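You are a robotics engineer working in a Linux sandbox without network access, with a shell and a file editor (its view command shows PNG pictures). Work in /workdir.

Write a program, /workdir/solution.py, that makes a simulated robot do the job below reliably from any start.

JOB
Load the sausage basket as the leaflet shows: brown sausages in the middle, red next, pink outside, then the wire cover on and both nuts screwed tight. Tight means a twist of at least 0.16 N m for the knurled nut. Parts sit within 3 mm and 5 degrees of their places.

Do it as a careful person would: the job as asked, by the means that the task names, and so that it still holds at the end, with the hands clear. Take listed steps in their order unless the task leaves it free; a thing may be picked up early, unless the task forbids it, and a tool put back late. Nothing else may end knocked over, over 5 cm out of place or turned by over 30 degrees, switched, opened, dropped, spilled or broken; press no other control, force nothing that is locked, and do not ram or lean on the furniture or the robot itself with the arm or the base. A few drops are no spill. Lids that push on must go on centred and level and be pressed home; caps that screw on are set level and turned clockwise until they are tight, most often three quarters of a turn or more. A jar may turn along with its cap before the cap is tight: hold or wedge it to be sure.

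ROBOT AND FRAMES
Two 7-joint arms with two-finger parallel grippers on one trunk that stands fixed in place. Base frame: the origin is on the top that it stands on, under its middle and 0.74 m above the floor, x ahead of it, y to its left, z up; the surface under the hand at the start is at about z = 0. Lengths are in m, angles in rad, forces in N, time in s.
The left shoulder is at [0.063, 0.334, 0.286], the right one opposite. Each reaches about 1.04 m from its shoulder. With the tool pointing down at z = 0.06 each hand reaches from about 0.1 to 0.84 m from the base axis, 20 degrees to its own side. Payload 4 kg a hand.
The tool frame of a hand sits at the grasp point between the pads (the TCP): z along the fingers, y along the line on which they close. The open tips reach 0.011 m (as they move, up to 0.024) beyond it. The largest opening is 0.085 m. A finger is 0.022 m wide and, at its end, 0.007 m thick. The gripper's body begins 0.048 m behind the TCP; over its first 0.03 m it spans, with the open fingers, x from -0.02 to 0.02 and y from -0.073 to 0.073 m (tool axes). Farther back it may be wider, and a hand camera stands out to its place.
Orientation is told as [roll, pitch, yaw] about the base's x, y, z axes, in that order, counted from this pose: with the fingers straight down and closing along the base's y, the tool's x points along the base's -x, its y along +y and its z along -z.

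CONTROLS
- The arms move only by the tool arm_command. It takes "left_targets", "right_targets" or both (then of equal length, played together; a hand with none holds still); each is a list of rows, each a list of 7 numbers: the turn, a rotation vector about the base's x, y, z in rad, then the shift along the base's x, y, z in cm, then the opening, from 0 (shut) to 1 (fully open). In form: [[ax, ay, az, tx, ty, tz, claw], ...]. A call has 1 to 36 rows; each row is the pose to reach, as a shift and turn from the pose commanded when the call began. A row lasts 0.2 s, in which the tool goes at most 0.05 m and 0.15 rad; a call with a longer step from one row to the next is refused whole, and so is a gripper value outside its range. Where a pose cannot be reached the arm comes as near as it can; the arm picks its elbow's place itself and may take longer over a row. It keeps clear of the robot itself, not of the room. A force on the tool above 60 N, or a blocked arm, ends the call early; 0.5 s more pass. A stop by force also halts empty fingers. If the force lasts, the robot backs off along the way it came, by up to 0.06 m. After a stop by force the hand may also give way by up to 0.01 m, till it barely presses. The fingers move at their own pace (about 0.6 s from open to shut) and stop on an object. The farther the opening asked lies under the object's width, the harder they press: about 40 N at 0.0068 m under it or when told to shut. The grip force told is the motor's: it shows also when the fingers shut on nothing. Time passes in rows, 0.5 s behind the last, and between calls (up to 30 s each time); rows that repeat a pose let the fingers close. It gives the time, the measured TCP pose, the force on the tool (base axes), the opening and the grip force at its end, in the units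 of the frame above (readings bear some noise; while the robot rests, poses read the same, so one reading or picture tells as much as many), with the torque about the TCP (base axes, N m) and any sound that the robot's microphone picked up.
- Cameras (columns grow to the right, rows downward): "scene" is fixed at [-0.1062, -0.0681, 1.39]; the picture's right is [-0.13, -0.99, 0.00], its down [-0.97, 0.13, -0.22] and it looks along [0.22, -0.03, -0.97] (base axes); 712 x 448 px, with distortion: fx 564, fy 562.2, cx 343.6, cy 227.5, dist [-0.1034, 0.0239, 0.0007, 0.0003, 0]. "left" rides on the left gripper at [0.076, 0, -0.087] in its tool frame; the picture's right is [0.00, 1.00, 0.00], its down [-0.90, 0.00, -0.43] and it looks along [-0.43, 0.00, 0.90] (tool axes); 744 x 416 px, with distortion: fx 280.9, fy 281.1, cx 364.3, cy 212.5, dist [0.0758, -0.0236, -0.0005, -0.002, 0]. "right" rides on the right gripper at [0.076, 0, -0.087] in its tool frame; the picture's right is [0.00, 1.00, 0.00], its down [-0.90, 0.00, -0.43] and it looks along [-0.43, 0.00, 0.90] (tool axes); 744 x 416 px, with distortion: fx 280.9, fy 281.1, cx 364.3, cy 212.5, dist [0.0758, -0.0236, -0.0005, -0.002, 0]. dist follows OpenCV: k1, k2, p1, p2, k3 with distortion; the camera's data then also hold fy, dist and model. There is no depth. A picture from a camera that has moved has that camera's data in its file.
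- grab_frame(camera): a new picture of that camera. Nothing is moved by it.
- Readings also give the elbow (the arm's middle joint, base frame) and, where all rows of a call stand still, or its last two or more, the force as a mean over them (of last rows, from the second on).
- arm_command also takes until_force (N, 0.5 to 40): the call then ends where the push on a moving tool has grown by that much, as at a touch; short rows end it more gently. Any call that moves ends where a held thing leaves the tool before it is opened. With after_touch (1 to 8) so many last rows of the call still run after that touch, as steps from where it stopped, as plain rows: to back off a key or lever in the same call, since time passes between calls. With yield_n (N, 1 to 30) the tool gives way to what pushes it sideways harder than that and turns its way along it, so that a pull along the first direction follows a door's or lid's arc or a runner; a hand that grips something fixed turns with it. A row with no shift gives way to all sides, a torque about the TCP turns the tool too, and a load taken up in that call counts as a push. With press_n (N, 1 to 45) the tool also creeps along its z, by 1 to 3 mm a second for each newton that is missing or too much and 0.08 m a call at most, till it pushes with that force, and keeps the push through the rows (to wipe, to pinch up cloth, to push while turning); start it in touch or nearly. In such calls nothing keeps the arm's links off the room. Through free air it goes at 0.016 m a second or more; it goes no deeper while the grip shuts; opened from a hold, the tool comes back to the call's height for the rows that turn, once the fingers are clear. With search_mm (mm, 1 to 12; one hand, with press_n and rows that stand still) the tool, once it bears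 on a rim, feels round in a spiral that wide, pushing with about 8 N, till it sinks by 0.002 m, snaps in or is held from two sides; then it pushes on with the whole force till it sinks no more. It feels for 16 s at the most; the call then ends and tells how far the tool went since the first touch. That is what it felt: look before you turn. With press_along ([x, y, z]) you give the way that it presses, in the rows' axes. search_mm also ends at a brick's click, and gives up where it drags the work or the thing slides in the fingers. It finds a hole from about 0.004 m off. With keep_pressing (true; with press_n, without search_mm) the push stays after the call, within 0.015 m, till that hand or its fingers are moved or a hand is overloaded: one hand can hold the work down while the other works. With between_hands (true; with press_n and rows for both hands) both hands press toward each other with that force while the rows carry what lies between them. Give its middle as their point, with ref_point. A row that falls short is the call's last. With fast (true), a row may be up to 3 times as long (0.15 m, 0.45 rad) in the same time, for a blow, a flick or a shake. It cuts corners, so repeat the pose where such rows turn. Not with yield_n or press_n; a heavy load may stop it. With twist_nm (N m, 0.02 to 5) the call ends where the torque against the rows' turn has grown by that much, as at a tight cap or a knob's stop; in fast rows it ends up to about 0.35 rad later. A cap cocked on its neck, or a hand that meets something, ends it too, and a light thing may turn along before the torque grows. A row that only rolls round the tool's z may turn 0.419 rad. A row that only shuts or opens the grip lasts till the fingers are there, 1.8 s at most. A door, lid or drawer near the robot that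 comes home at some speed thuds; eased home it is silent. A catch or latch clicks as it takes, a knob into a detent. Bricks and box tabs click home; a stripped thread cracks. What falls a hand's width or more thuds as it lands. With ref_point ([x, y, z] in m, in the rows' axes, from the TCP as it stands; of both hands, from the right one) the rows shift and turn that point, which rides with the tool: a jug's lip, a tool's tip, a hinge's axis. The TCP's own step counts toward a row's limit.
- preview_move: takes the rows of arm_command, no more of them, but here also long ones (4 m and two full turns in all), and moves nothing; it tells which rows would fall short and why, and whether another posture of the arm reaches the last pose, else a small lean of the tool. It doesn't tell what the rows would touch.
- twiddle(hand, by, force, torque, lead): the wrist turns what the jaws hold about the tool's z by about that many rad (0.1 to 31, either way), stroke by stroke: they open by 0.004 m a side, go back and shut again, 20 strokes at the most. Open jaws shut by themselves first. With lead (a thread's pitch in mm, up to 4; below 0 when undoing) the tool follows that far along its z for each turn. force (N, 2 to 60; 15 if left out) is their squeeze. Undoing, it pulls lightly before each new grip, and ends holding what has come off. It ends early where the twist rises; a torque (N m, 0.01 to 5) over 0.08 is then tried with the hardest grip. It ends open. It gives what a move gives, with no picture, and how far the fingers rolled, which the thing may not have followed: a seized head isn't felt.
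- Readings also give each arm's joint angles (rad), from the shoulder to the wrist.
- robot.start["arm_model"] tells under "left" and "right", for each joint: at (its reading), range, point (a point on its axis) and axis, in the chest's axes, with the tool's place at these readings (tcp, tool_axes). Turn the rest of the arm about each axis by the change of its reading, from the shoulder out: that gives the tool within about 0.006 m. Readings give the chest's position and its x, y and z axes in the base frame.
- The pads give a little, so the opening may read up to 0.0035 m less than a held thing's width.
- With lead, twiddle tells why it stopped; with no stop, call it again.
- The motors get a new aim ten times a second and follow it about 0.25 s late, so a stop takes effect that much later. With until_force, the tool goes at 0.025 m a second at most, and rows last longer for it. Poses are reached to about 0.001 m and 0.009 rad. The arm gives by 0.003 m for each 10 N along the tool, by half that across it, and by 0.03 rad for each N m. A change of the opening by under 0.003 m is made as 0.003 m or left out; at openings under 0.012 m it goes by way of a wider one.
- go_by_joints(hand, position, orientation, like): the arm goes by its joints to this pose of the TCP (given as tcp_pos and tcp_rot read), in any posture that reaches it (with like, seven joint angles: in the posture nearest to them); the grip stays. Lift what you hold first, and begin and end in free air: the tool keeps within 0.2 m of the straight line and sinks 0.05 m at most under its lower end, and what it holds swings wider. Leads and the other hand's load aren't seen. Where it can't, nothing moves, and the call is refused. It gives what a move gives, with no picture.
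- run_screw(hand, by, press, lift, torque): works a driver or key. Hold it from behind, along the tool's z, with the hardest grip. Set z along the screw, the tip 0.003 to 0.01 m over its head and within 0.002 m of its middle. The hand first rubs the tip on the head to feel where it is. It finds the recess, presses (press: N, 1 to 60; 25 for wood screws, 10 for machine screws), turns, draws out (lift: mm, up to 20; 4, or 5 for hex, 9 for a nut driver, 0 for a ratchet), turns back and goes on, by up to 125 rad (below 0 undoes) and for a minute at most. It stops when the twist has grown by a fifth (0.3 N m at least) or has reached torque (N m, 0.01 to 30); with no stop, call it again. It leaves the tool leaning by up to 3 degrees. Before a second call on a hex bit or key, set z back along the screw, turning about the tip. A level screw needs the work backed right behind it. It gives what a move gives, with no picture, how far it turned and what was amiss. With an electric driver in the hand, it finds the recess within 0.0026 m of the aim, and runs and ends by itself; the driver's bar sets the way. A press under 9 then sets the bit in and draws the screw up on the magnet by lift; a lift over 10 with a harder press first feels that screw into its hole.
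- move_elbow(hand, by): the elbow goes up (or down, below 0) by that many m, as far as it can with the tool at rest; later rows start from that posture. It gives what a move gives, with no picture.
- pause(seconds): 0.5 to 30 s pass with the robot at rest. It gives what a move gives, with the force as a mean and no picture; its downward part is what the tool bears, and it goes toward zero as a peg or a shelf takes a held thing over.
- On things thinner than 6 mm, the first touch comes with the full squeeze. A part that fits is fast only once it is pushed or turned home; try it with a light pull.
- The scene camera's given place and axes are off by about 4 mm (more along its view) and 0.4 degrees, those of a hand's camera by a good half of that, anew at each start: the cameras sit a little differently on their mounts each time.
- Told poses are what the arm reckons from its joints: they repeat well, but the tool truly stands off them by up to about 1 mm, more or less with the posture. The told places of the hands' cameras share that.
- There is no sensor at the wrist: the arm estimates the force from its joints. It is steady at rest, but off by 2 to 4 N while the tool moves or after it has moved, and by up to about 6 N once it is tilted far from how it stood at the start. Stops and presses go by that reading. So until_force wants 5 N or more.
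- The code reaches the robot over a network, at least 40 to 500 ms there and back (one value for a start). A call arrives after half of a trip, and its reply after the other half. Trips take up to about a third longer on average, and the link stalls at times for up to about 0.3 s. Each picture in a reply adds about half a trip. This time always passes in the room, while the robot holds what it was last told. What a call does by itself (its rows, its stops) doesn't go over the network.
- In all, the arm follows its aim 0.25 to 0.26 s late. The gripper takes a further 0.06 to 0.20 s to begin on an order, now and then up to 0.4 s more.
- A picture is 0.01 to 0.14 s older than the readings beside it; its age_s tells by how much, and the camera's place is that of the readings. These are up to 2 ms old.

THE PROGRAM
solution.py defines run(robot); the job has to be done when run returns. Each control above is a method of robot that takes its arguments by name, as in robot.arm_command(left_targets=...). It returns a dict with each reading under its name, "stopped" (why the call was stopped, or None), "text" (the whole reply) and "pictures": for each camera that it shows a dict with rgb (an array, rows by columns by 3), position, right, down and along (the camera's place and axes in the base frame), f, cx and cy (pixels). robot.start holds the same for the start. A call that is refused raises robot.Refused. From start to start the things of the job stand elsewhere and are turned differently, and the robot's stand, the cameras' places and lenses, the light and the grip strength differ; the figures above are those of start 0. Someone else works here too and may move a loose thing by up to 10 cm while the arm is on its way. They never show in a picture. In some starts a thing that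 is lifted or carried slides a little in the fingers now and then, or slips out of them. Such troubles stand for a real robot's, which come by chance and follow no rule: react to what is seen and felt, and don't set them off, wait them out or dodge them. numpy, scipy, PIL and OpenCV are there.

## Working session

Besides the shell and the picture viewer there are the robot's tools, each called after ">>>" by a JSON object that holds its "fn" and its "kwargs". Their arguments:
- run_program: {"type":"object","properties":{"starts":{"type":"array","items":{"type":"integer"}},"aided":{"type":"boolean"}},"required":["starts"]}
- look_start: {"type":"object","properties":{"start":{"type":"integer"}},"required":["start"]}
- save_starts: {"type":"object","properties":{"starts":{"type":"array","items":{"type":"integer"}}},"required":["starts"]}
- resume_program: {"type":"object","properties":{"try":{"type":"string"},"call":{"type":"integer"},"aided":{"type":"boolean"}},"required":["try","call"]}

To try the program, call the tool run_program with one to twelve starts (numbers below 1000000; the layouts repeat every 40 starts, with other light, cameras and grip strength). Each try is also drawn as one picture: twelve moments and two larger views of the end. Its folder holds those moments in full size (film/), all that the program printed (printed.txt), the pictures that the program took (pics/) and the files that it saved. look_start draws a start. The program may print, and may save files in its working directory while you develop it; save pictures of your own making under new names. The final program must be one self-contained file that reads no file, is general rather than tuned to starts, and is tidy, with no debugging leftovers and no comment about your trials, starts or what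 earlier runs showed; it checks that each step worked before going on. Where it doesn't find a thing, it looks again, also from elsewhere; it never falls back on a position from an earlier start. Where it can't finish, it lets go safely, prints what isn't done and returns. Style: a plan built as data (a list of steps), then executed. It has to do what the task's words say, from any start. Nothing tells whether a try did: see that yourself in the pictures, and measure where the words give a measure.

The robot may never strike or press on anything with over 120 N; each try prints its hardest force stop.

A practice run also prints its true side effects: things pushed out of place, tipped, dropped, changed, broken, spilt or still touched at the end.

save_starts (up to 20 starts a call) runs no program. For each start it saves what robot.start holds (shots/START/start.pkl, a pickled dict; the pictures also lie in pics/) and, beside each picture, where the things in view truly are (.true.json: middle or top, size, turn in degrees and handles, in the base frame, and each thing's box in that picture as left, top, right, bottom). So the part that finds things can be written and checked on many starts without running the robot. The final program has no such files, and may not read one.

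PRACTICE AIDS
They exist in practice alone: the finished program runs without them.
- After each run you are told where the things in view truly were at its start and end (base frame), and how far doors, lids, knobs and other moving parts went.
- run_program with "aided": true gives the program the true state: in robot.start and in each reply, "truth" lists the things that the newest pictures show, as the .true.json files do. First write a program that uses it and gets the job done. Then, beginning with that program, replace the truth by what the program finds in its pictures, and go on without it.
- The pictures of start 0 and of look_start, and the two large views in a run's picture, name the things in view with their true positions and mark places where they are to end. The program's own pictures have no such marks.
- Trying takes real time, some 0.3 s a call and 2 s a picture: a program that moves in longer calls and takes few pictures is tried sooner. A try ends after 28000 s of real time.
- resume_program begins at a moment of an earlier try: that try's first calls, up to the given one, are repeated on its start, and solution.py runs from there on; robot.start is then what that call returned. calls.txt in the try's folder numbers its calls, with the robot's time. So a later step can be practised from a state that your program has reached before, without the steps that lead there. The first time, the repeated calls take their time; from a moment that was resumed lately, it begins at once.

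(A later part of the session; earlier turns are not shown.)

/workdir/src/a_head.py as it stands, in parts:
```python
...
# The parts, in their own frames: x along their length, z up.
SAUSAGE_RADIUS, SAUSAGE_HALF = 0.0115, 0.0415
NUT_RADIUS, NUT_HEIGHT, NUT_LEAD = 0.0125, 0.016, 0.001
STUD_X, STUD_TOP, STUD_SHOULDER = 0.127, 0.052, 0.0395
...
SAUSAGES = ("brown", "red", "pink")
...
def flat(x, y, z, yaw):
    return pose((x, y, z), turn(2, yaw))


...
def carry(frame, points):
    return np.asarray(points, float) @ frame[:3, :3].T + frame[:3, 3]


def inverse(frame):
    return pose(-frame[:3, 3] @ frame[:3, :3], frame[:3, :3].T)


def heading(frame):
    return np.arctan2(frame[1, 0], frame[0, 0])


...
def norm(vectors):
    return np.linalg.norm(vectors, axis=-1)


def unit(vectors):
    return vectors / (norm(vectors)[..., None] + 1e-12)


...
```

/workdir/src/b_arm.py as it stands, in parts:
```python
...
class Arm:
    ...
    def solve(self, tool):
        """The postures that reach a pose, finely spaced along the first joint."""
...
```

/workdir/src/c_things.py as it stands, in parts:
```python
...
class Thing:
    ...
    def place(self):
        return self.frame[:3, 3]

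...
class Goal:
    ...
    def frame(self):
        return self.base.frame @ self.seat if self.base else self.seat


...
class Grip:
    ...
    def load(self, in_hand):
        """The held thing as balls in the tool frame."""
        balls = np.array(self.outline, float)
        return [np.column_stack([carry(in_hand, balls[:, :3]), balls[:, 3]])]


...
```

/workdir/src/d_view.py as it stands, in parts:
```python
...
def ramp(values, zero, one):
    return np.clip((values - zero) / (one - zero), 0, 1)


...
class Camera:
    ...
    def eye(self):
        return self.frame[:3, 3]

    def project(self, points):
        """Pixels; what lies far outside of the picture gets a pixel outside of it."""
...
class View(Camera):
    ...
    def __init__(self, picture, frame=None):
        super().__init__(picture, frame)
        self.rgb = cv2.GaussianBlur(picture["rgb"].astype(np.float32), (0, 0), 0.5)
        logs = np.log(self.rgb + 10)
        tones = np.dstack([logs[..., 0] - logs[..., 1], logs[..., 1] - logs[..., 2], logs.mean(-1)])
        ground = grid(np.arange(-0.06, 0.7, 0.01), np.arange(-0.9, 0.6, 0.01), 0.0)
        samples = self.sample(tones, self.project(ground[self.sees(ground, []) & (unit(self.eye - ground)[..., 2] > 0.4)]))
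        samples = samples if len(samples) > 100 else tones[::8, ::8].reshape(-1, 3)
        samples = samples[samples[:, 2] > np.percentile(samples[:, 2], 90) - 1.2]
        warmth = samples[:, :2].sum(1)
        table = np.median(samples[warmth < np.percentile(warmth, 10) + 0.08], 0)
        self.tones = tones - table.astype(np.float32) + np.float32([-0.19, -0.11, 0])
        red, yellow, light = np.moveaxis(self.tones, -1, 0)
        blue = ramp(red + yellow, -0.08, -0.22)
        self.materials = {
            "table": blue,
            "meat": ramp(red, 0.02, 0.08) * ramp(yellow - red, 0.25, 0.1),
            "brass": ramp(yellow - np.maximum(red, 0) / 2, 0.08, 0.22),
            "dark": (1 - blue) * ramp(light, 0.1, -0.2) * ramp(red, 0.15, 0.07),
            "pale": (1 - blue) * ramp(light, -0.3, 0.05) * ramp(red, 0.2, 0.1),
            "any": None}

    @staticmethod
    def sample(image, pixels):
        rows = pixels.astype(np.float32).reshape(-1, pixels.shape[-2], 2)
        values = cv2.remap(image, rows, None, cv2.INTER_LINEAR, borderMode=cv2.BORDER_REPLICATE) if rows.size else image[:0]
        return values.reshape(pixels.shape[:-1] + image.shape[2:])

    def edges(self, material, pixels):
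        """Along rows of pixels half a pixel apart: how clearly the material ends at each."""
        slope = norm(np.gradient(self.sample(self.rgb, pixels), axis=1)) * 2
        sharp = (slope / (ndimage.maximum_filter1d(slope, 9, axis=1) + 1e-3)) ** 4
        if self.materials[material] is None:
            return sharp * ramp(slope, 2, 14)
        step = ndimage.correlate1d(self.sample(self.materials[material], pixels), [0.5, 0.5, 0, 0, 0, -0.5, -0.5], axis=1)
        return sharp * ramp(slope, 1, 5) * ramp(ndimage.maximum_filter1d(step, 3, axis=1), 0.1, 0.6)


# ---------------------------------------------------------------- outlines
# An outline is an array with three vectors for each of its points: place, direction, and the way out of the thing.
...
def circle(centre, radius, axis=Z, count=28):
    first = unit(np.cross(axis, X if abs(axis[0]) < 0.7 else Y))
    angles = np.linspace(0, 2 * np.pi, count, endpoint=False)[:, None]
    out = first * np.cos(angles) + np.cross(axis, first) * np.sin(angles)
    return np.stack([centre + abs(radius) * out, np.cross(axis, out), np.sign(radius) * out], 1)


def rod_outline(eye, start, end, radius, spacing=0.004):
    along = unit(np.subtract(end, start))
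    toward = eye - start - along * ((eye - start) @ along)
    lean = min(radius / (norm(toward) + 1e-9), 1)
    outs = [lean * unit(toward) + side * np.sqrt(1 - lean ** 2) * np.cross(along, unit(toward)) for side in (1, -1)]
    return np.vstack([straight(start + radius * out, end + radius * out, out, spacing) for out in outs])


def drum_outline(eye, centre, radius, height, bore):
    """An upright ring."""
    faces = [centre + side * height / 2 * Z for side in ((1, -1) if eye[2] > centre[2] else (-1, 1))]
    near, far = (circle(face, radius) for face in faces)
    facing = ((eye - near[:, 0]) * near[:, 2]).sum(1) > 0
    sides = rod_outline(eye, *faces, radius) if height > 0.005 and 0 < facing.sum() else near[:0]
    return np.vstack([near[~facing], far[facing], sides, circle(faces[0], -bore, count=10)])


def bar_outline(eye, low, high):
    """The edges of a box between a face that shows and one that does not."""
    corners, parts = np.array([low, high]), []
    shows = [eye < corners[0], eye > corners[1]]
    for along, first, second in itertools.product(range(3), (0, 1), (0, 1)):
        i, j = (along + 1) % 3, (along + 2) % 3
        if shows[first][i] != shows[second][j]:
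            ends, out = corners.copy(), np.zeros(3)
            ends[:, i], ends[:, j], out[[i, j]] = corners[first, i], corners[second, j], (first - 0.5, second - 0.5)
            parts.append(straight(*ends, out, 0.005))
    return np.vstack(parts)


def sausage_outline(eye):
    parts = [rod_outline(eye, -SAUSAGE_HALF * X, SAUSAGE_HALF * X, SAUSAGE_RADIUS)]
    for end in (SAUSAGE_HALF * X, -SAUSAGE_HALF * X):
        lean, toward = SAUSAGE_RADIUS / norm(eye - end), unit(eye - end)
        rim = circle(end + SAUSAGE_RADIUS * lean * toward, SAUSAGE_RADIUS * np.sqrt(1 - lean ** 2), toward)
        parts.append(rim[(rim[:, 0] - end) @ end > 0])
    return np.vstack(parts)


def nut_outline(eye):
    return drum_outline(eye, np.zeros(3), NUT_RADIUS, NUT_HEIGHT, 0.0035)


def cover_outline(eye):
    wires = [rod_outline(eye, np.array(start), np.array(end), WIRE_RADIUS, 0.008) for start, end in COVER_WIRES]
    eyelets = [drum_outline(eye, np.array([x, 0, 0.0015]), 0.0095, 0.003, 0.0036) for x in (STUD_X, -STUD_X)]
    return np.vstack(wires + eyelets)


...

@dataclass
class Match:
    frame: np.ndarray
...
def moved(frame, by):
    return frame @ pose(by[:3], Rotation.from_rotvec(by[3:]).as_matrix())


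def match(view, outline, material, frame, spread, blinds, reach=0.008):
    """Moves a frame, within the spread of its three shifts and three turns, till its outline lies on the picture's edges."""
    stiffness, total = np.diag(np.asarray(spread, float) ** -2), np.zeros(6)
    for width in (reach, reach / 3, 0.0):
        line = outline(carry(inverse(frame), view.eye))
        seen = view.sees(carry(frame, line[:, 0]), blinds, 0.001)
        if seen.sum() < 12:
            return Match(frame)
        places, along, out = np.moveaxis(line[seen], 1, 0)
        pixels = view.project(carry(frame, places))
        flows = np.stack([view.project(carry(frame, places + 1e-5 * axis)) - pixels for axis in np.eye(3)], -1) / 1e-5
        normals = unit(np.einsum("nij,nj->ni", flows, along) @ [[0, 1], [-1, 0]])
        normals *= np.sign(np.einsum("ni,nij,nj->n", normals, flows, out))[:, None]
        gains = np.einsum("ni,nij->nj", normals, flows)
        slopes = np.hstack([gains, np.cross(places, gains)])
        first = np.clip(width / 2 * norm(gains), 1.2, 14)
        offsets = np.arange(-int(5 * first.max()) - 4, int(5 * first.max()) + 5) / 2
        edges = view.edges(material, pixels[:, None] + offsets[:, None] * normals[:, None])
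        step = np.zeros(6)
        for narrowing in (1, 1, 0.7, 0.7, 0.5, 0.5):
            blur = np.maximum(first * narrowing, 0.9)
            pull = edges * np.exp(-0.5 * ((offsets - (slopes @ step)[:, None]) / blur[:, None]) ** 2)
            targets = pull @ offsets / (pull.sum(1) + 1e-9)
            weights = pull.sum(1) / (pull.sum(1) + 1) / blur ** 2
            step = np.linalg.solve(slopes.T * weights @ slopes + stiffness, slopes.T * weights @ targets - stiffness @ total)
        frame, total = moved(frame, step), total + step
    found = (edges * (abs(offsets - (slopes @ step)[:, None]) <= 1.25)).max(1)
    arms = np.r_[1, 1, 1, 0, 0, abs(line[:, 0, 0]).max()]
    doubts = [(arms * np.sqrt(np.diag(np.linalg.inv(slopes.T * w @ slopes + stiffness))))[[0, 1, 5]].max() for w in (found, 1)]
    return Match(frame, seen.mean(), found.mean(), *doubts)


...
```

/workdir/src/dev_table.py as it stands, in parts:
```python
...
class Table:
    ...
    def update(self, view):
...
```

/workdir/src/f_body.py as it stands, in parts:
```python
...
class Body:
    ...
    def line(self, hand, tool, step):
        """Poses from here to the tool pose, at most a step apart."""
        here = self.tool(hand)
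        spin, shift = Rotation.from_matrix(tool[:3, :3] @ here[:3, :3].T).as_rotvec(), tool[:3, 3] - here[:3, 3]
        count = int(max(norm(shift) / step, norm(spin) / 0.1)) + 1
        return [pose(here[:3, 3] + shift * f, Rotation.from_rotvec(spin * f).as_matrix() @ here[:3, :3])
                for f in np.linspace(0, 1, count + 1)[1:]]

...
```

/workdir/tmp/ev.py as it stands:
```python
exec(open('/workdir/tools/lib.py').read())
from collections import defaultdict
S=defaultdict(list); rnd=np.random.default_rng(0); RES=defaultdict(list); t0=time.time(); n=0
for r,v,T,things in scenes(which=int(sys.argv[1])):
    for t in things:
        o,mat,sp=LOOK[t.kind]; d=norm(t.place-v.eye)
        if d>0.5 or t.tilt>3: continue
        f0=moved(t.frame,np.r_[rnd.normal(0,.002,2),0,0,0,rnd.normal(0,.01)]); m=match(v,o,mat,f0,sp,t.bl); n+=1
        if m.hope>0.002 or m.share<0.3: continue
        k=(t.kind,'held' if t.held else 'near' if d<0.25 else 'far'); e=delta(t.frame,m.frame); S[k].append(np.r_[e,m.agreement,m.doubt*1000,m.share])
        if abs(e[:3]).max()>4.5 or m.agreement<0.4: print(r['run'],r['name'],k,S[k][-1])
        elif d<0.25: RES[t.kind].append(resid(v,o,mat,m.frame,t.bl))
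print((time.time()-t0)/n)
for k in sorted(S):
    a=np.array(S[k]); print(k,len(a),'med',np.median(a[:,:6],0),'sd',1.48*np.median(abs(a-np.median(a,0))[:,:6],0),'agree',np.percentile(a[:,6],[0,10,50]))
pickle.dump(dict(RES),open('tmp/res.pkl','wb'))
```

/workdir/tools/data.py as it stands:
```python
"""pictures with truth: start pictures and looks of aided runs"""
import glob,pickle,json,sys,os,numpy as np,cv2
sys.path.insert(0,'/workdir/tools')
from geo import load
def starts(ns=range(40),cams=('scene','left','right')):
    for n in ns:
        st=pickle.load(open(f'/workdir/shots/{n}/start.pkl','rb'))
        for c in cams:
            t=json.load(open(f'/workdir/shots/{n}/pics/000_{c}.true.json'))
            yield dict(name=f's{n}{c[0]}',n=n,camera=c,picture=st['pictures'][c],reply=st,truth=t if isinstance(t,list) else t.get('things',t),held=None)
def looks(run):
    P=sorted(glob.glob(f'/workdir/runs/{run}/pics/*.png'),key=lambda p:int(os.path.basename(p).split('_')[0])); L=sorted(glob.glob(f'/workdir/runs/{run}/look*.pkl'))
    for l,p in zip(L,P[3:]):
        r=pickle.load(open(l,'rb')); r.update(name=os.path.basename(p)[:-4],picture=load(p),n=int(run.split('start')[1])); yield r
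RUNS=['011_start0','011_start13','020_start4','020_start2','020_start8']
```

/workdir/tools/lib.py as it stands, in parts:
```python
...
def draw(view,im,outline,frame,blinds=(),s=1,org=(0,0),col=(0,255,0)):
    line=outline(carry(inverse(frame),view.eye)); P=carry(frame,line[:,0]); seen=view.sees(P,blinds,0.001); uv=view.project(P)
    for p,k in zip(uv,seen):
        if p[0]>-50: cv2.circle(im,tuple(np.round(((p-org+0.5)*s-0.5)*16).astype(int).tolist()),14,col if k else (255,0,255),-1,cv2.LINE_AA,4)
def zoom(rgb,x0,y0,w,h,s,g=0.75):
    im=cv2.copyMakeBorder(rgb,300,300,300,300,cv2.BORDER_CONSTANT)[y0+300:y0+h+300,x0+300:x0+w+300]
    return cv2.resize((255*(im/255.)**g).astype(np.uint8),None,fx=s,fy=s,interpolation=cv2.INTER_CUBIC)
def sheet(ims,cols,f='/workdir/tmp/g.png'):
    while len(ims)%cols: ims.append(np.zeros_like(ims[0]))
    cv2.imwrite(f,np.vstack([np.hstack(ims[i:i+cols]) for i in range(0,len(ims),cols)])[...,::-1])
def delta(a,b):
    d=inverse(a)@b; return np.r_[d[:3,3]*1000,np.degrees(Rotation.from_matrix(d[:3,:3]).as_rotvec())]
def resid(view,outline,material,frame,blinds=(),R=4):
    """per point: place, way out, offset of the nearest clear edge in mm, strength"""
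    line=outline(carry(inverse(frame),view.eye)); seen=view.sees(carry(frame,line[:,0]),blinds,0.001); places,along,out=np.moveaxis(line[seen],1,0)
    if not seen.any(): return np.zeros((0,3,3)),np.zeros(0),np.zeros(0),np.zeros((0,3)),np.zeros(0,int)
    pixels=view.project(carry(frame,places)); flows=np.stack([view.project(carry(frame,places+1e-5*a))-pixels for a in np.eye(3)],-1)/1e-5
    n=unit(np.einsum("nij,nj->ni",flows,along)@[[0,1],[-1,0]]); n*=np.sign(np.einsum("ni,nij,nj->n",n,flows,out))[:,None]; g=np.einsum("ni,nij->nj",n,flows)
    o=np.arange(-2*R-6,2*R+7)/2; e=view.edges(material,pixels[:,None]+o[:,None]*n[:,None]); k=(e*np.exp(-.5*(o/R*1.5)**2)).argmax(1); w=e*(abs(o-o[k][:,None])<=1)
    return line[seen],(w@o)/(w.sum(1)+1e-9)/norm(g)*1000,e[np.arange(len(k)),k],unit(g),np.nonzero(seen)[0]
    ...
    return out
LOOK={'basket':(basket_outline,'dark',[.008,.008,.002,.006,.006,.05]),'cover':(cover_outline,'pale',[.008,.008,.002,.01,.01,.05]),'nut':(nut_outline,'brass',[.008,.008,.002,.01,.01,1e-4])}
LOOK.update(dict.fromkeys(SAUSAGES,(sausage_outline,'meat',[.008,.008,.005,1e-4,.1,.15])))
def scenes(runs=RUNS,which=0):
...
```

```bash
cd /workdir && export OMP_NUM_THREADS=1 && cat > tmp/show.py <<'EOF'
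exec(open('/workdir/tools/lib.py').read())
# usage: run:name:kind:size ...   (truth in yellow, fit in green)
want=[a.split(':') for a in sys.argv[2:]]; ims={}
for r,v,T,things in scenes(sorted({w[0] for w in want})):
    for i,w in enumerate(want):
        if w[0]==r['run'] and w[1]==r['name'][:3]:
            t=min([t for t in things if t.kind==w[2]],key=lambda t:norm(t.place-T[:3,3])); o,mat,sp=LOOK[t.kind]; m=match(v,o,mat,t.frame,sp,t.bl); n=int(w[3]); s=400//n
            org=np.round(v.project(t.place)-n/2).astype(int); im=zoom(r['picture']['rgb'],*org,n,n,s); draw(v,im,o,t.frame,t.bl,s,org,(255,255,0)); draw(v,im,o,m.frame,t.bl,s,org); ims[i]=im
            print(w,delta(t.frame,m.frame),m.agreement)
sheet([ims[i] for i in sorted(ims)],int(sys.argv[1]))
EOF
python3 tmp/show.py 4 020_start8:261:nut:80 020_start8:271:nut:80 020_start8:200:nut:50 020_start2:079:nut:80 020_start8:024:brown:200 020_start8:134:red:200 020_start8:093:red:200 020_start8:162:pink:200; python3 -c "
import sys; sys.path.insert(0,'tools')
from data import *
print({(t['name'],tuple(t['size'])) for r in starts() for t in r['truth'] if 'sausage' in t['name'] or 'nut' in t['name'] or 'cover' in t['name'] or 'leaf' in t['name']})"
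```

```text
['020_start2', '079', 'nut', '80'] [ 0.32  4.08 -5.76  0.2  -0.   -0.  ] 0.46475157
['020_start8', '024', 'brown', '200'] [ 4.14  0.04 -7.17 -0.   -2.01 -0.42] 0.9598056
['020_start8', '093', 'red', '200'] [-3.64 -0.21  1.28  0.    0.92 -0.81] 0.6340792
['020_start8', '134', 'red', '200'] [ 0.43 -0.12 -0.13 -0.   -0.79  0.4 ] 0.5604688
['020_start8', '162', 'pink', '200'] [-1.16  0.68 -1.64 -0.    1.09  0.19] 0.6755129
['020_start8', '200', 'nut', '50'] [ 3.    2.2  -6.68  0.21 -0.18 -0.  ] 0.5193122
['020_start8', '261', 'nut', '80'] [ 2.94  3.34 -6.94  0.21 -0.15 -0.  ] 0.5652792
['020_start8', '271', 'nut', '80'] [ 3.44  2.99 -6.33  0.11 -0.11  0.  ] 0.37575018
{('sausage basket', (0.274, 0.126, 0.052)), ('beef sausage', (0.023, 0.106, 0.023)), ('chorizo sausage', (0.023, 0.106, 0.023)), ('pork sausage', (0.023, 0.106, 0.023)), ('knurled nut', (0.025, 0.025, 0.016)), ('wire cover', (0.273, 0.104, 0.043)), ('leaflet', (0.42, 0.193, 0.265))}
```

View /workdir/tmp/g.png

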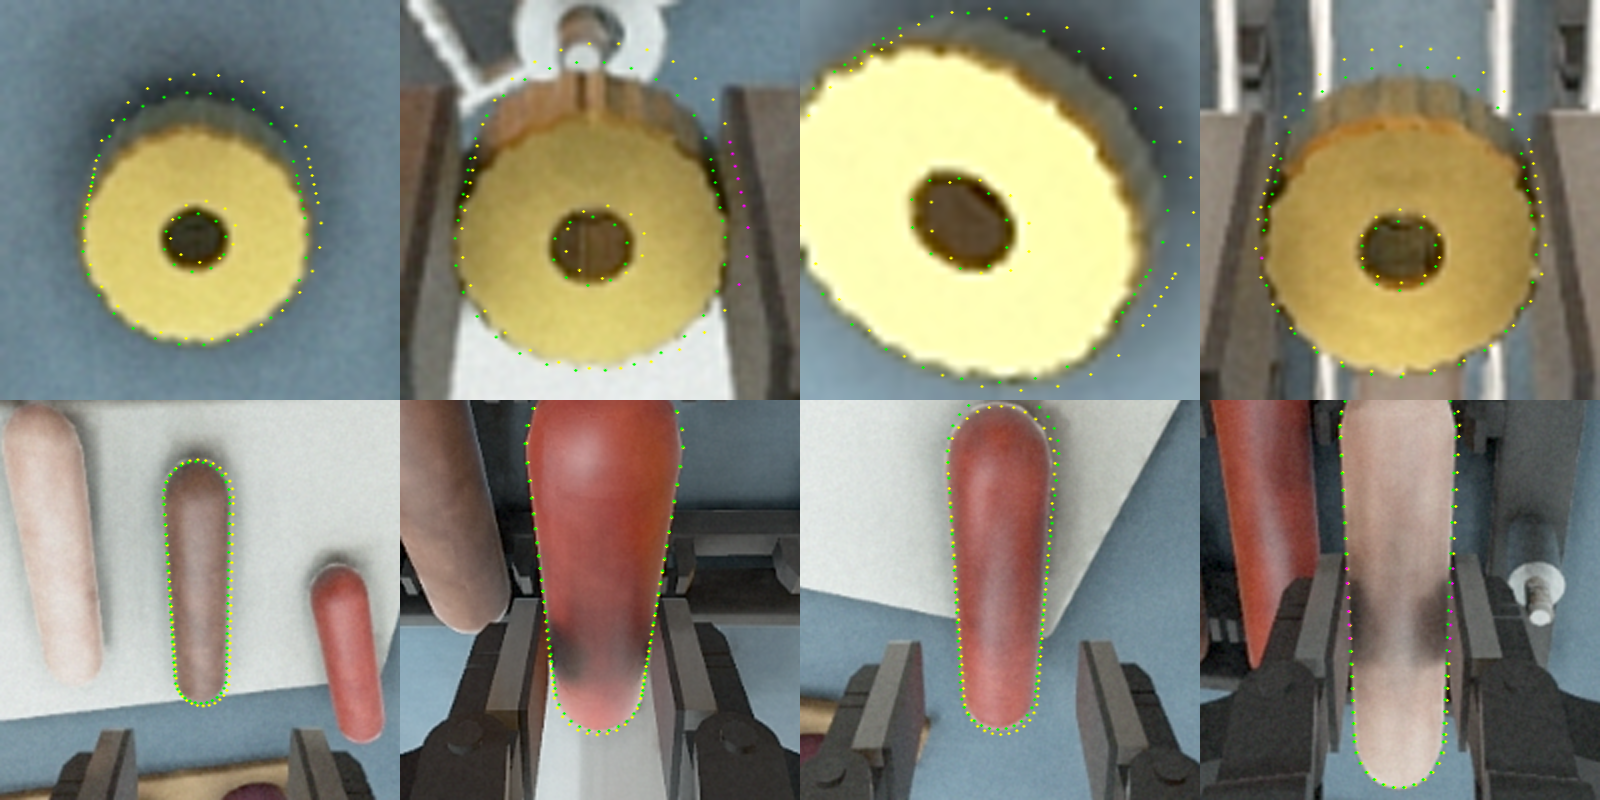

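```bash
cd /workdir && export OMP_NUM_THREADS=1 && python3 - <<'EOF'
p='/workdir/src/d_view.py'; s=open(p).read()
s=s.replace('''        step = ndimage.correlate1d(self.sample(self.materials[material], pixels), [0.5, 0.5, 0, 0, 0, -0.5, -0.5], axis=1)
''','''        side = [0.5, 0.5, 0] if material == "pale" else [0.25] * 4 + [0] * 3
        step = ndimage.correlate1d(self.sample(self.materials[material], pixels), np.r_[side, 0, -np.flip(side)], axis=1)
''')
s=s.replace('''    stiffness, total = np.diag(np.asarray(spread, float) ** -2), np.zeros(6)
''','''    stiffness, total = np.diag(np.r_[spread, EDGE_BIAS] ** -2), np.zeros(7)
''').replace("slopes = np.hstack([gains, np.cross(places, gains)])","slopes = np.column_stack([gains, np.cross(places, gains), np.ones(len(gains))])")
s=s.replace("step = np.zeros(6)\n","step = np.zeros(7)\n").replace("frame, total = moved(frame, step), total + step","frame, total = moved(frame, step), total + np.r_[step[:6], 0]")
s=s.replace("from_rotvec(by[3:])","from_rotvec(by[3:6])").replace("abs(line[:, 0, 0]).max()]","abs(line[:, 0, 0]).max(), 0]")
s=s.replace("@dataclass\nclass Match:","EDGE_BIAS = 0.5     # pixels by which all edges of a thing may seem moved outward\n\n\n@dataclass\nclass Match:")
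s=s.replace("int(5 * first.max()) - 4, int(5 * first.max()) + 5)","int(5 * first.max()) - 8, int(5 * first.max()) + 9)")
a=s.index("def drum_outline"); b=s.index("def bar_outline")
s=s[:a]+'''def ring_outline(eye, centre, radius, height, bore):
    """An upright ring: the rim and the bore of the face that shows, and the other rim where it shows."""
    faces = [centre + side * height / 2 * Z for side in ((1, -1) if eye[2] > centre[2] else (-1, 1))]
    near, far = (circle(face, radius) for face in faces)
    facing = (unit(eye - near[:, 0]) * near[:, 2]).sum(1)
    return near[facing < 0], near[facing >= 0], far[facing > 0], circle(faces[0], -bore, count=14)


'''+s[b:]
s=s.replace("    return drum_outline(eye, np.zeros(3), NUT_RADIUS, NUT_HEIGHT, 0.0035)","    back, front, lower, bore = ring_outline(eye, 0.003 * Z, 0.0121, 0.01, 0.0037)\n    return np.vstack([back, front, bore])")
s=s.replace("eyelets = [drum_outline(eye, np.array([x, 0, 0.0015]), 0.0095, 0.003, 0.0036) for x in (STUD_X, -STUD_X)]","eyelets = [circle(np.array([x, 0, 0.003]), r, count=n) for x in (STUD_X, -STUD_X) for r, n in ((0.0095, 28), (-0.0036, 14))]")
open(p,'w').write(s)
s=open('/workdir/tools/lib.py').read().replace("nut_outline,'brass'","nut_outline,'any'"); open('/workdir/tools/lib.py','w').write(s)
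s=open('/workdir/tmp/ev.py').read().replace("n+=1\n","""n+=1
        if t.kind in SAUSAGES:
            fp=np.degrees(m.frame[2,0])
            if abs(m.frame[2,0])<0.06: m=match(v,o,mat,flat(*m.frame[:3,3],heading(m.frame)),[.008,.008,.005,1e-4,.004,.15],t.bl,0.003)
""").replace("if abs(e[:3]).max()>4.5 or m.agreement<0.4","if abs(e[:3]).max()>5 or m.agreement<0.4"); open('/workdir/tmp/ev.py','w').write(s)
EOF
python3 tmp/ev.py 0 | tail -32
```

```text
020_start4 210_right ('brown', 'near') [-0.33  0.7  -2.13  0.   -0.02  1.05  0.35  3.45  0.52]
020_start4 233_right ('basket', 'far') [ 3.36  5.11  2.4  -0.21  0.17  0.23  0.61  1.79  0.31]
020_start2 067_left ('red', 'near') [-0.58  1.12 -5.73  0.    0.   -0.26  0.98  0.4   0.6 ]
020_start2 069_left ('red', 'near') [-0.07  1.69 -6.42 -0.    0.01 -0.16  0.97  0.32  0.51]
020_start2 094_left ('nut', 'held') [ 5.44  1.65 -0.46  0.05  0.03  0.11  0.45  0.76  0.79]
020_start8 024_left ('red', 'far') [-7.55 -1.42  3.14 -0.   -0.09 -0.38  0.93  1.59  1.  ]
020_start8 026_left ('pink', 'near') [ 5.7  -2.08  6.63 -0.07 -6.18 -3.77  0.68  0.63  0.94]
020_start8 026_left ('red', 'near') [-5.08 -0.63  0.23 -0.   -0.11  0.43  0.84  1.6   0.78]
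020_start8 093_left ('pink', 'near') [ 9.31 -9.17  8.33 -0.   -0.01 -3.27  0.59  1.02  0.4 ]
020_start8 093_left ('red', 'near') [-5.44 -0.06  2.07  0.    0.08 -1.01  0.78  0.51  1.  ]
020_start8 149_left ('nut', 'far') [-3.45 -6.9  -0.24 -0.01  0.05 -0.51  0.71  1.25  0.79]
020_start8 192_right ('nut', 'near') [-0.78 -1.55  0.87  0.03 -0.14  0.62  0.31  0.6   1.  ]
020_start8 259_left ('nut', 'near') [-6.04 -2.33 -0.17  0.01  0.02  0.12  0.5   0.42  1.  ]
020_start8 293_left ('brown', 'far') [ 0.95 -1.81  5.46 -0.01 -4.77 -2.79  0.73  1.08  0.47]
0.022951665896813845
('basket', 'far') 80 med [ 0.79 -0.42 -0.72  0.07 -0.03  0.19] sd [1.25 1.3  0.64 0.23 0.15 0.31] agree [0.61 0.73 0.85]
('basket', 'near') 50 med [ 0.17 -0.45 -0.42  0.32  0.    0.02] sd [0.75 0.5  0.39 0.13 0.1  0.18] agree [0.76 0.84 0.9 ]
('brown', 'far') 48 med [-0.5  -0.18 -1.47  0.    0.    0.14] sd [0.88 0.87 0.78 0.   0.01 0.46] agree [0.4  0.8  0.98]
('brown', 'held') 8 med [-1.61  0.2  -1.21 -0.    0.08  0.15] sd [2.   0.36 0.79 0.   0.07 0.21] agree [0.52 0.55 0.76]
('brown', 'near') 119 med [-0.11 -0.33 -1.79  0.   -0.01  0.16] sd [1.11 0.93 0.94 0.   0.03 0.3 ] agree [0.35 0.84 0.98]
('cover', 'far') 36 med [ 0.16  0.34  1.94  0.01 -0.2   0.05] sd [0.54 1.14 0.9  0.11 0.55 0.23] agree [0.56 0.72 0.84]
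('cover', 'held') 10 med [-1.07  0.3   1.28  0.1  -0.37 -0.21] sd [1.49 0.71 0.37 0.19 0.5  0.3 ] agree [0.46 0.53 0.72]
('cover', 'near') 19 med [-0.2   0.53  1.38  0.05 -0.36  0.04] sd [1.09 0.49 0.7  0.14 0.27 0.25] agree [0.64 0.75 0.85]
('nut', 'far') 37 med [ 0.62 -0.41 -0.55 -0.01  0.03  0.17] sd [1.05 0.91 0.4  0.05 0.05 0.45] agree [0.71 0.98 1.  ]
('nut', 'held') 16 med [ 0.18  0.56 -1.67  0.01 -0.01 -0.12] sd [1.46 0.9  0.49 0.06 0.07 0.72] agree [0.45 0.92 0.96]
('nut', 'near') 34 med [ 0.54  0.13 -1.57 -0.03 -0.01 -0.  ] sd [1.43 0.75 0.65 0.05 0.07 0.54] agree [0.31 0.93 1.  ]
('pink', 'far') 36 med [ 0.32 -0.14 -1.33  0.    0.    0.01] sd [1.19 1.88 0.85 0.   0.01 0.63] agree [0.47 0.66 0.9 ]
('pink', 'held') 4 med [ 0.27 -0.21 -1.37  0.   -0.04  0.  ] sd [1.95 0.1  0.43 0.   0.11 0.35] agree [0.52 0.55 0.63]
('pink', 'near') 45 med [ 0.35 -0.08 -1.56  0.    0.   -0.2 ] sd [1.27 0.87 0.7  0.   0.01 0.45] agree [0.59 0.74 0.94]
('red', 'far') 42 med [-0.33  0.12 -1.34 -0.    0.    0.04] sd [1.75 1.11 1.26 0.   0.01 0.4 ] agree [0.7  0.8  0.97]
('red', 'held') 8 med [-1.19  0.29 -1.08  0.   -0.06  0.34] sd [1.07 0.38 0.75 0.   0.14 0.19] agree [0.47 0.54 0.71]
('red', 'near') 66 med [-0.36 -0.04 -1.92 -0.   -0.    0.14] sd [0.88 0.96 1.29 0.   0.03 0.44] agree [0.45 0.88 0.95]
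```

```bash
cd /workdir && export OMP_NUM_THREADS=1 && python3 - <<'EOF'
p='/workdir/src/d_view.py'; s=open(p).read()
s=s.replace('''            "brass": ramp(yellow - np.maximum(red, 0) / 2, 0.08, 0.22),
''','''            "pink": ramp(red, 0.02, 0.07) * ramp(light, -0.25, 0.15),
            "brown": ramp(red, 0.05, 0.15),
            "red": ramp(red, 0.12, 0.35),
            "brass": 5 * np.maximum(yellow - np.maximum(red, 0) / 3 - 0.05, 0) * np.exp(light),
''')
s=s.replace("    return np.vstack([back, front, bore])","    return np.vstack([back, front, lower, bore])")
open(p,'w').write(s)
s=open('/workdir/tools/lib.py').read().replace("nut_outline,'any'","nut_outline,'brass'").replace("LOOK.update(dict.fromkeys(SAUSAGES,(sausage_outline,'meat',[.008,.008,.005,1e-4,.1,.15])))","LOOK.update({k:(sausage_outline,k,[.008,.008,.005,1e-4,.1,.15]) for k in SAUSAGES})"); open('/workdir/tools/lib.py','w').write(s)
EOF
python3 tmp/ev.py 0 | grep -v "^('.*far" | tail -24; cat > tmp/res.py <<'EOF'
import pickle,numpy as np
from collections import defaultdict
R=pickle.load(open('tmp/res.pkl','rb'))
for kind in ('basket','cover','nut','brown','red','pink'):
    G=defaultdict(list)
    for l,off,e,g,idx in R[kind]:
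        for (p,a,o),f,w in zip(l,off,e):
            p=p*1000
            if kind=='basket': k=(('y',round(abs(p[1])),) if abs(a[0])>.9 else ('x',round(abs(p[0]))) if abs(a[1])>.9 else ('v',round(abs(p[0]))))+((round(p[2]),) if abs(a[2])<.9 else ())
            elif kind=='cover': k=('eye',round(np.hypot(abs(p[0])-127,p[1]))) if abs(np.hypot(abs(p[0])-127,p[1])-9.5)<.01 or abs(np.hypot(abs(p[0])-127,p[1])-3.6)<.01 else ('y',round(abs(p[1]-1.5*o[1])),int(np.sign(o[1]*p[1]))) if abs(a[0])>.9 else ('x',round(abs(p[0]-1.5*o[0])),int(np.sign(o[0]*p[0])))
            elif kind=='nut': k=(round(np.hypot(*p[:2])),round(p[2]))
            else: k=('side',) if abs(p[0])<41.5 else ('end',) if abs(p[0])>50 else ('mid',)
            G[k].append((f,w))
    print(kind,end=': ')
    for k in sorted(G):
        a=np.array(G[k]); ok=a[:,1]>0.5
        if ok.sum()>30: print(*k,f'{np.median(a[ok,0]):+.2f}±{1.48*np.median(abs(a[ok,0]-np.median(a[ok,0]))):.2f} {ok.mean():.0%};',end=' ')
    print()
EOF
python3 tmp/res.py; python3 tmp/show.py 4 020_start8:093:pink:200 020_start8:026:pink:200 020_start8:271:cover:400 020_start8:246:cover:400 020_start8:134:basket:400 020_start8:227:basket:400 020_start8:271:basket:400 020_start8:246:basket:400 >/dev/null
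```

```text
020_start8 215_right ('pink', 'held') [-11.99  -0.41  -9.35  -0.     0.07   2.48   0.34   1.15   0.97]
020_start8 227_right ('pink', 'near') [-6.91  0.29 -7.03  0.   -0.08  0.42  0.97  1.13  0.67]
020_start8 256_left ('pink', 'far') [ 4.94 -4.57 -6.54  0.   -0.    0.59  0.9   1.07  0.56]
020_start8 281_left ('pink', 'near') [ -5.9   -2.49 -15.09   0.     0.     0.47   0.77   0.3    0.57]
020_start8 293_left ('pink', 'far') [-6.39 -0.48 -9.69  0.    0.01 -1.51  0.78  0.64  0.56]
020_start8 293_left ('brown', 'far') [-1.63 -2.66  6.99 -0.02 -3.85 -1.47  0.87  1.22  0.43]
020_start8 309_left ('pink', 'near') [  2.24   3.5  -11.73   0.     0.    -0.07   0.77   0.47   0.39]
020_start8 321_left ('pink', 'near') [  3.18   4.04 -13.03   0.     0.    -0.92   0.79   0.46   0.37]
020_start8 333_left ('pink', 'near') [  3.05   3.72 -13.14   0.     0.    -0.9    0.72   0.47   0.39]
020_start8 351_left ('pink', 'far') [ -0.19   2.85 -15.48  -0.    -0.    -0.82   0.89   0.71   0.56]
020_start8 355_left ('pink', 'far') [  2.86  -2.01 -10.65   0.    -0.     1.02   0.76   0.45   0.57]
020_start8 357_left ('pink', 'near') [  2.44  -2.79 -12.36  -0.    -0.01   0.14   0.64   0.32   0.59]
0.019774148533645185
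('basket', 'near') 50 med [ 0.17 -0.45 -0.42  0.32  0.    0.02] sd [0.75 0.5  0.39 0.13 0.1  0.18] agree [0.76 0.84 0.9 ]
('brown', 'held') 8 med [-1.85  0.06 -1.35  0.    0.04  0.26] sd [3.36 0.27 1.14 0.   0.14 0.22] agree [0.52 0.53 0.78]
('brown', 'near') 118 med [-0.11 -0.35 -1.85  0.   -0.    0.14] sd [1.11 0.93 1.07 0.   0.03 0.29] agree [0.48 0.86 0.99]
('cover', 'held') 10 med [-1.07  0.3   1.28  0.1  -0.37 -0.21] sd [1.49 0.71 0.37 0.19 0.5  0.3 ] agree [0.46 0.53 0.72]
('cover', 'near') 19 med [-0.2   0.53  1.38  0.05 -0.36  0.04] sd [1.09 0.49 0.7  0.14 0.27 0.25] agree [0.64 0.75 0.85]
('nut', 'held') 16 med [ 0.43 -0.03 -0.74 -0.15 -0.03 -0.12] sd [0.74 0.51 0.83 0.18 0.06 0.72] agree [0.88 0.9  0.93]
('nut', 'near') 34 med [ 0.68 -0.02 -1.24 -0.07 -0.03 -0.  ] sd [1.21 0.53 0.71 0.12 0.12 0.54] agree [0.85 0.9  0.95]
('pink', 'held') 4 med [ 4.28 -0.7  -7.91  0.   -2.11  1.26] sd [14.02  0.5   1.33  0.    2.94  1.02] agree [0.34 0.41 0.6 ]
('pink', 'near') 41 med [ 0.51 -0.12 -1.99  0.    0.   -0.07] sd [1.77 1.39 1.89 0.   0.02 0.57] agree [0.4  0.65 0.94]
('red', 'held') 8 med [-1.1   0.3  -1.1   0.   -0.06  0.31] sd [1.4  0.31 0.69 0.   0.13 0.22] agree [0.74 0.75 0.79]
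('red', 'near') 65 med [-0.3  -0.12 -1.92 -0.   -0.    0.09] sd [0.83 1.03 1.2  0.   0.03 0.36] agree [0.63 0.91 0.98]
basket: v 137 +0.27±0.17 99%; x 117 4 -0.12±0.41 74%; x 137 12 +0.07±0.23 99%; x 137 22 +0.53±0.29 96%; y 57 4 +0.40±0.30 92%; y 57 22 +0.34±0.14 92%; y 63 4 +0.27±0.25 91%; y 63 22 +0.38±0.25 97%; 
cover: eye 4 +0.08±0.52 81%; eye 9 -0.09±0.59 80%; x 40 -1 -0.64±0.67 86%; x 40 1 -0.24±0.35 88%; x 127 -1 -0.53±0.53 88%; x 127 1 -0.09±0.40 70%; y 15 1 +0.44±0.36 91%; y 16 -1 -0.59±0.45 91%; y 33 -1 -0.16±0.38 90%; y 33 1 -0.16±0.30 92%; y 50 -1 -0.12±0.32 89%; y 50 1 -0.24±0.24 93%; 
nut: 4 8 +0.16±0.25 100%; 12 -2 +0.19±0.28 96%; 12 8 -0.11±0.30 100%; 
brown: end +0.23±0.26 99%; mid -0.05±0.31 97%; side +0.23±0.29 96%; 
red: end +0.16±0.30 99%; mid -0.10±0.33 95%; side +0.12±0.41 96%; 
pink: end +0.23±0.25 96%; mid +0.00±0.26 95%; side +0.24±0.16 96%; 
```

View /workdir/tmp/g.png

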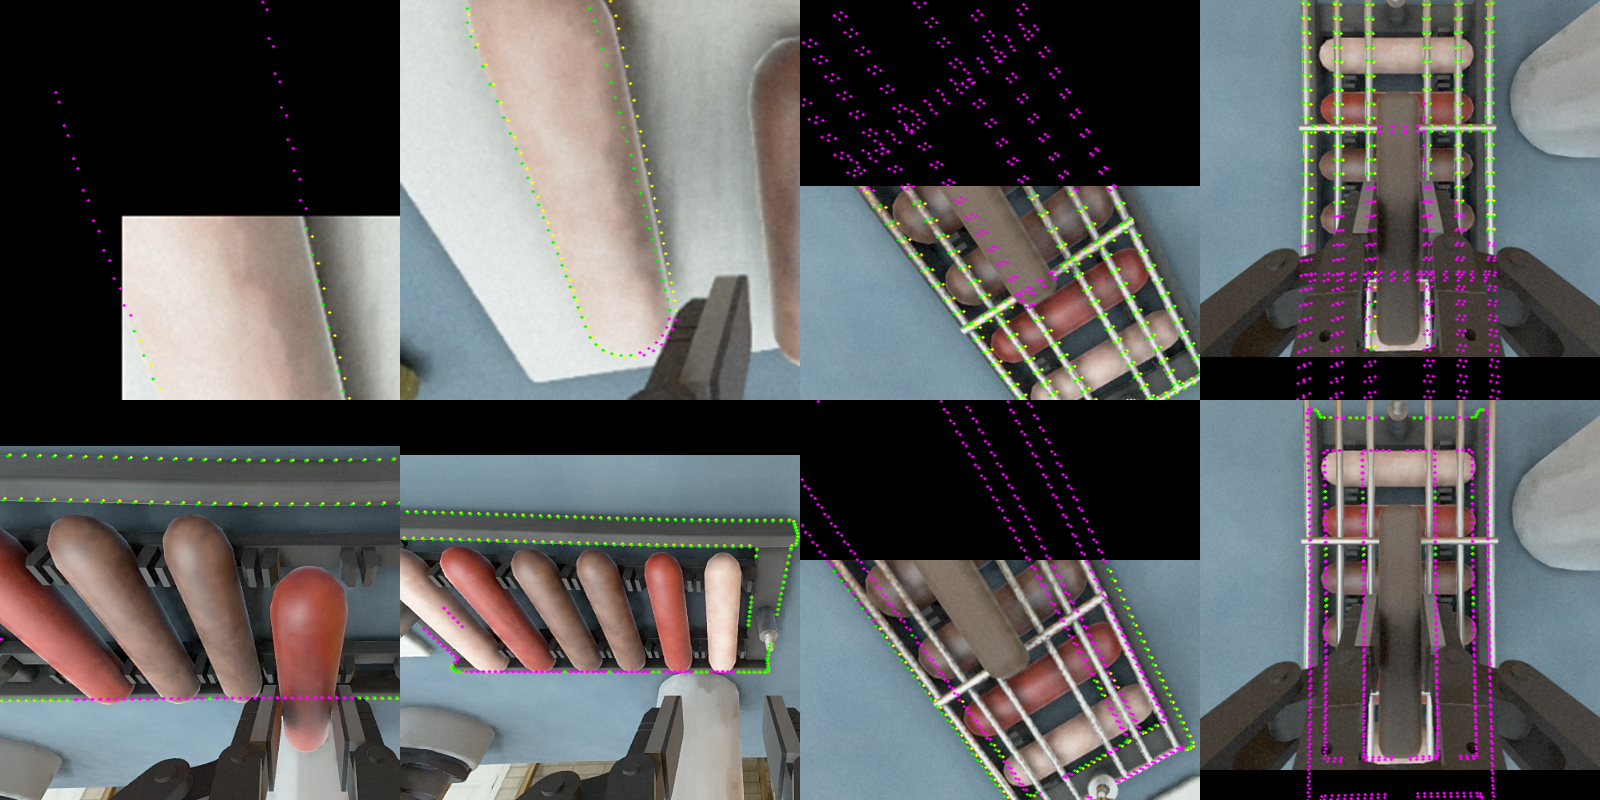

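```bash
cd /workdir && export OMP_NUM_THREADS=1 && python3 - <<'EOF'
p='/workdir/src/d_view.py'; s=open(p).read()
s=s.replace('''            "meat": ramp(red, 0.02, 0.08) * ramp(yellow - red, 0.25, 0.1),
            "pink": ramp(red, 0.02, 0.07) * ramp(light, -0.25, 0.15),
''','''            "pink": ramp(red, 0.02, 0.08) * ramp(yellow - red, 0.25, 0.1),
''')
a=s.index("    def edges("); b=s.index("# ---------------------------------------------------------------- outlines")
s=s[:a]+'''    def edges(self, material, pixels, depth):
        """Along rows of pixels half a pixel apart: how clearly the material, judged over `depth` of them, ends at each."""
        slope = norm(np.gradient(self.sample(self.rgb, pixels), axis=1)) * 2
        sharp = (slope / (ndimage.maximum_filter1d(slope, 2 * depth + 1, axis=1) + 1e-3)) ** 4
        if material is None:
            return sharp * ramp(slope, 2, 14)
        side = np.r_[np.ones(depth - 1) / (depth - 1), 0]
        step = ndimage.correlate1d(self.sample(self.materials[material], pixels), np.r_[side, 0, -side[::-1]], axis=1)
        return sharp * ramp(slope, 1, 5) * ramp(ndimage.maximum_filter1d(step, 3, axis=1), 0.05, 0.45)


'''+s[b:]
s=s.replace(''',
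            "any": None}''','}')
s=s.replace('''        offsets = np.arange(-int(5 * first.max()) - 8, int(5 * first.max()) + 9) / 2
        edges = view.edges(material, pixels[:, None] + offsets[:, None] * normals[:, None])
''','''        depth = int(np.clip(2 * THICKNESS[material] * np.median(norm(gains)), 3, 18))
        offsets = np.arange(-int(5 * first.max()) - depth, int(5 * first.max()) + depth + 1) / 2
        edges = view.edges(material, pixels[:, None] + offsets[:, None] * normals[:, None], depth)
''')
s=s.replace("    found = (edges * (abs(offsets - (slopes @ step)[:, None]) <= 1.25)).max(1)\n",
"    found = (edges * np.exp(-0.5 * ((offsets - (slopes @ step)[:, None]) / np.maximum(0.0006 * norm(gains), 1)[:, None]) ** 2)).max(1)\n")
s=s.replace("EDGE_BIAS = 0.5 ",'THICKNESS = {"pink": 0.005, "brown": 0.004, "red": 0.004, "brass": 0.0015, "dark": 0.002, "pale": 0.001, None: 0.001}\nEDGE_BIAS = 0.5 ')
s=s.replace("    parts = [rod_outline(eye, -SAUSAGE_HALF * X, SAUSAGE_HALF * X, SAUSAGE_RADIUS)]","    parts = [rod_outline(eye, -SAUSAGE_HALF * X, SAUSAGE_HALF * X, SAUSAGE_RADIUS)]")
open(p,'w').write(s)
s=open('/workdir/src/a_head.py').read().replace("0.0115, 0.0415","0.0115, 0.041"); open('/workdir/src/a_head.py','w').write(s)
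s=open('/workdir/tools/lib.py').read().replace("'any'","None").replace("o[:,None]*n[:,None]); k=","o[:,None]*n[:,None],4); k="); open('/workdir/tools/lib.py','w').write(s)
s=open('/workdir/tmp/ev.py').read().replace("""            if abs(m.frame[2,0])<0.06: m=match(v,o,mat,flat(*m.frame[:3,3],heading(m.frame)),[.008,.008,.005,1e-4,.004,.15],t.bl,0.003)
""","""            l=match(v,o,mat,f0,[.008,.008,.003,1e-4,.004,.15],t.bl)
            if abs(m.frame[2,0])<0.07 or m.agreement<l.agreement+0.02: m=l
"""); open('/workdir/tmp/ev.py','w').write(s)
EOF
python3 tmp/ev.py 0 | grep -v "^('.*far" | tail -24
cat > tmp/geom.py <<'EOF'
exec(open('/workdir/tools/lib.py').read())
def cover_model(p):
    zl,zm,ze,zy,y1,y2,y3,xm,xe,rl,rc,ro,ri,xy=p/1000
    W=[((-.127,s*y,zl),(.127,s*y,zl),rl) for y in(y1,y2,y3) for s in(1,-1)]+[((s*xm,-.05,zm),(s*xm,.05,zm),rc) for s in(1,-1)]+[((s*xe,y,ze),(s*xe,5*y,ze),rc) for s in(1,-1) for y in(.01,-.01)]
    return lambda eye:np.vstack([rod_outline(eye,np.array(a),np.array(b),r,0.008) for a,b,r in W]+[circle(np.array([s*xy,0,zy]),r,count=n) for s in(1,-1) for r,n in((ro,28),(-ri,14))])
def nut_model(p):
    r,b,rl,zl=p/1000
    def f(eye):
        lo=circle(zl*Z,rl); return np.vstack([circle(.008*Z,r),lo[(unit(eye-circle(0*Z,.012)[:,0])*lo[:,2]).sum(1)>0],circle(.008*Z,-b,count=14)])
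    return f
S=list(scenes())
for kind,model,p,z0 in(('cover',cover_model,np.array([1.5,1.5,1.5,3,16,33,50,40,127,1.5,1.5,9.5,3.6,127]),0),('nut',nut_model,np.array([12.1,3.7,12.1,-2]),0.008)):
  for it in range(3):
    n=len(p); H=np.eye(n)/4; g=np.zeros(n); zs=[]
    for r,v,T,things in S:
        for t in things:
            if t.kind!=kind or norm(t.place-v.eye)>0.33: continue
            o=model(p); mat,sp=LOOK[kind][1:]; m=match(v,o,mat,t.frame,sp,t.bl)
            if m.agreement<.5 or m.share<.25: continue
            l,off,e,gd,idx=resid(v,o,mat,m.frame,t.bl,R=2); eye=carry(inverse(m.frame),v.eye); ok=(e>.5)&(abs(off)<1.5)
            Jp=np.array([((model(p+.01*np.eye(n)[i])(eye)[idx,0]-l[:,0])*gd).sum(1)*1e5 for i in range(n)]).T
            Jx=np.column_stack([gd,np.cross(l[:,0],gd)*10,norm(l[:,0]-eye)/.281])[ok]; Jp=Jp[ok]; y=off[ok]; w=1/.6**2
            table=abs(t.place[2]-z0)<.002; P=np.diag([.01,.01,1/.6**2 if table else .1,1,1,.01,25]); b=np.zeros(7); b[2]=P[2,2]*((z0 if table else t.place[2])-m.frame[2,3])*1000
            if table: zs.append((m.frame[2,3]-z0)*1000)
            A=np.linalg.inv(w*Jx.T@Jx+P); H+=w*Jp.T@Jp-w*w*Jp.T@Jx@A@Jx.T@Jp; g+=w*Jp.T@y-w*Jp.T@Jx@A@(w*Jx.T@y+b)
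    p=p+np.linalg.solve(H,g); print(kind,p,np.median(zs).round(2),np.std(zs).round(2),len(zs))
EOF
python3 tmp/geom.py
```

```text
011_start0 225_left ('basket', 'far') [ 0.6  -1.61  0.51 -0.08  0.04 -0.08  0.33  1.68  0.33]
011_start13 029_right ('brown', 'held') [-5.64 -0.43  4.05  0.27 11.47  0.15  0.49  1.32  0.82]
011_start13 188_right ('brown', 'far') [ 0.55 -2.12  1.    0.    0.01  0.32  0.36  2.09  0.58]
011_start13 190_right ('brown', 'far') [ 1.7  -2.06  0.23  0.    0.03 -0.45  0.36  1.5   0.61]
020_start4 147_right ('pink', 'far') [-0.86 -5.12  2.07  0.    0.04 -1.59  0.75  1.49  1.  ]
020_start4 195_right ('pink', 'far') [  5.12 -15.73  -0.78  -0.     0.02  -1.21   0.43   2.1    0.32]
020_start4 208_right ('brown', 'far') [ 2.65 -2.57 -1.03  0.    0.    0.02  0.3   2.55  0.57]
020_start4 210_right ('brown', 'near') [ 1.36 -1.02 -1.37  0.   -0.02  1.    0.31  3.74  0.52]
020_start4 233_right ('basket', 'far') [ 3.62  5.28  2.95 -0.3   0.13  0.59  0.47  1.82  0.31]
020_start8 037_left ('pink', 'far') [ 5.56 -2.03 -2.55 -0.    0.01  4.46  0.55  1.77  0.32]
020_start8 050_left ('pink', 'far') [ 5.45 -1.22 -1.55 -0.    0.01  4.02  0.53  1.73  0.34]
020_start8 236_left ('basket', 'far') [2.17 1.91 0.24 0.   0.12 0.5  0.37 1.45 0.35]
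0.02016572319573955
('basket', 'near') 50 med [ 0.12 -0.52 -0.43  0.26 -0.01  0.06] sd [0.77 0.53 0.49 0.13 0.1  0.21] agree [0.57 0.68 0.76]
('brown', 'held') 8 med [-1.45 -0.04 -1.27 -0.    0.06  0.29] sd [2.56 0.47 0.85 0.   0.11 0.18] agree [0.47 0.48 0.55]
('brown', 'near') 118 med [ 0.24 -0.25 -0.39 -0.   -0.    0.16] sd [0.82 0.76 0.91 0.   0.02 0.31] agree [0.31 0.78 0.9 ]
('cover', 'held') 10 med [-1.07  0.3   1.3   0.08 -0.34 -0.21] sd [1.47 0.73 0.38 0.19 0.56 0.31] agree [0.52 0.56 0.68]
('cover', 'near') 19 med [-0.16  0.59  1.36  0.03 -0.35  0.04] sd [1.1  0.57 0.68 0.17 0.3  0.26] agree [0.58 0.72 0.78]
('nut', 'held') 16 med [ 0.38 -0.04 -0.66 -0.15 -0.02 -0.12] sd [0.79 0.54 0.79 0.19 0.08 0.72] agree [0.8  0.81 0.84]
('nut', 'near') 34 med [ 0.68  0.04 -1.35 -0.07 -0.02 -0.  ] sd [1.22 0.61 0.73 0.14 0.14 0.54] agree [0.78 0.81 0.87]
('pink', 'held') 4 med [ 0.27 -0.2  -0.91 -0.   -0.04  0.02] sd [0.56 0.11 0.34 0.   0.13 0.38] agree [0.47 0.48 0.57]
('pink', 'near') 47 med [ 0.37  0.12 -0.37  0.    0.   -0.01] sd [0.94 0.88 0.52 0.   0.01 0.51] agree [0.46 0.72 0.88]
('red', 'held') 8 med [-0.62  0.31 -0.84  0.   -0.05  0.4 ] sd [0.78 0.24 0.84 0.   0.1  0.37] agree [0.51 0.53 0.61]
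('red', 'near') 65 med [ 0.09 -0.16 -0.48  0.   -0.    0.15] sd [0.83 0.7  0.99 0.   0.02 0.36] agree [0.74 0.81 0.91]
cover [  1.98   4.94   2.29   2.8   16.18  33.23  50.3   40.23 127.61   1.28   1.16   9.26   3.78 127.54] 1.46 0.48 15
cover [  2.07   5.95   2.65   2.92  16.18  33.23  50.28  40.12 127.36   1.25   1.08   9.24   3.82 127.38] 0.18 0.44 15
cover [  2.22   6.17   2.85   3.1   16.17  33.21  50.24  40.08 127.23   1.24   1.08   9.23   3.81 127.26] 0.1 0.3 15
nut [11.86  3.45 11.92 -2.13] -1.35 0.64 42
nut [11.84  3.44 11.89 -2.19] -0.1 0.65 42
nut [11.83  3.44 11.89 -2.18] -0.02 0.67 42
```

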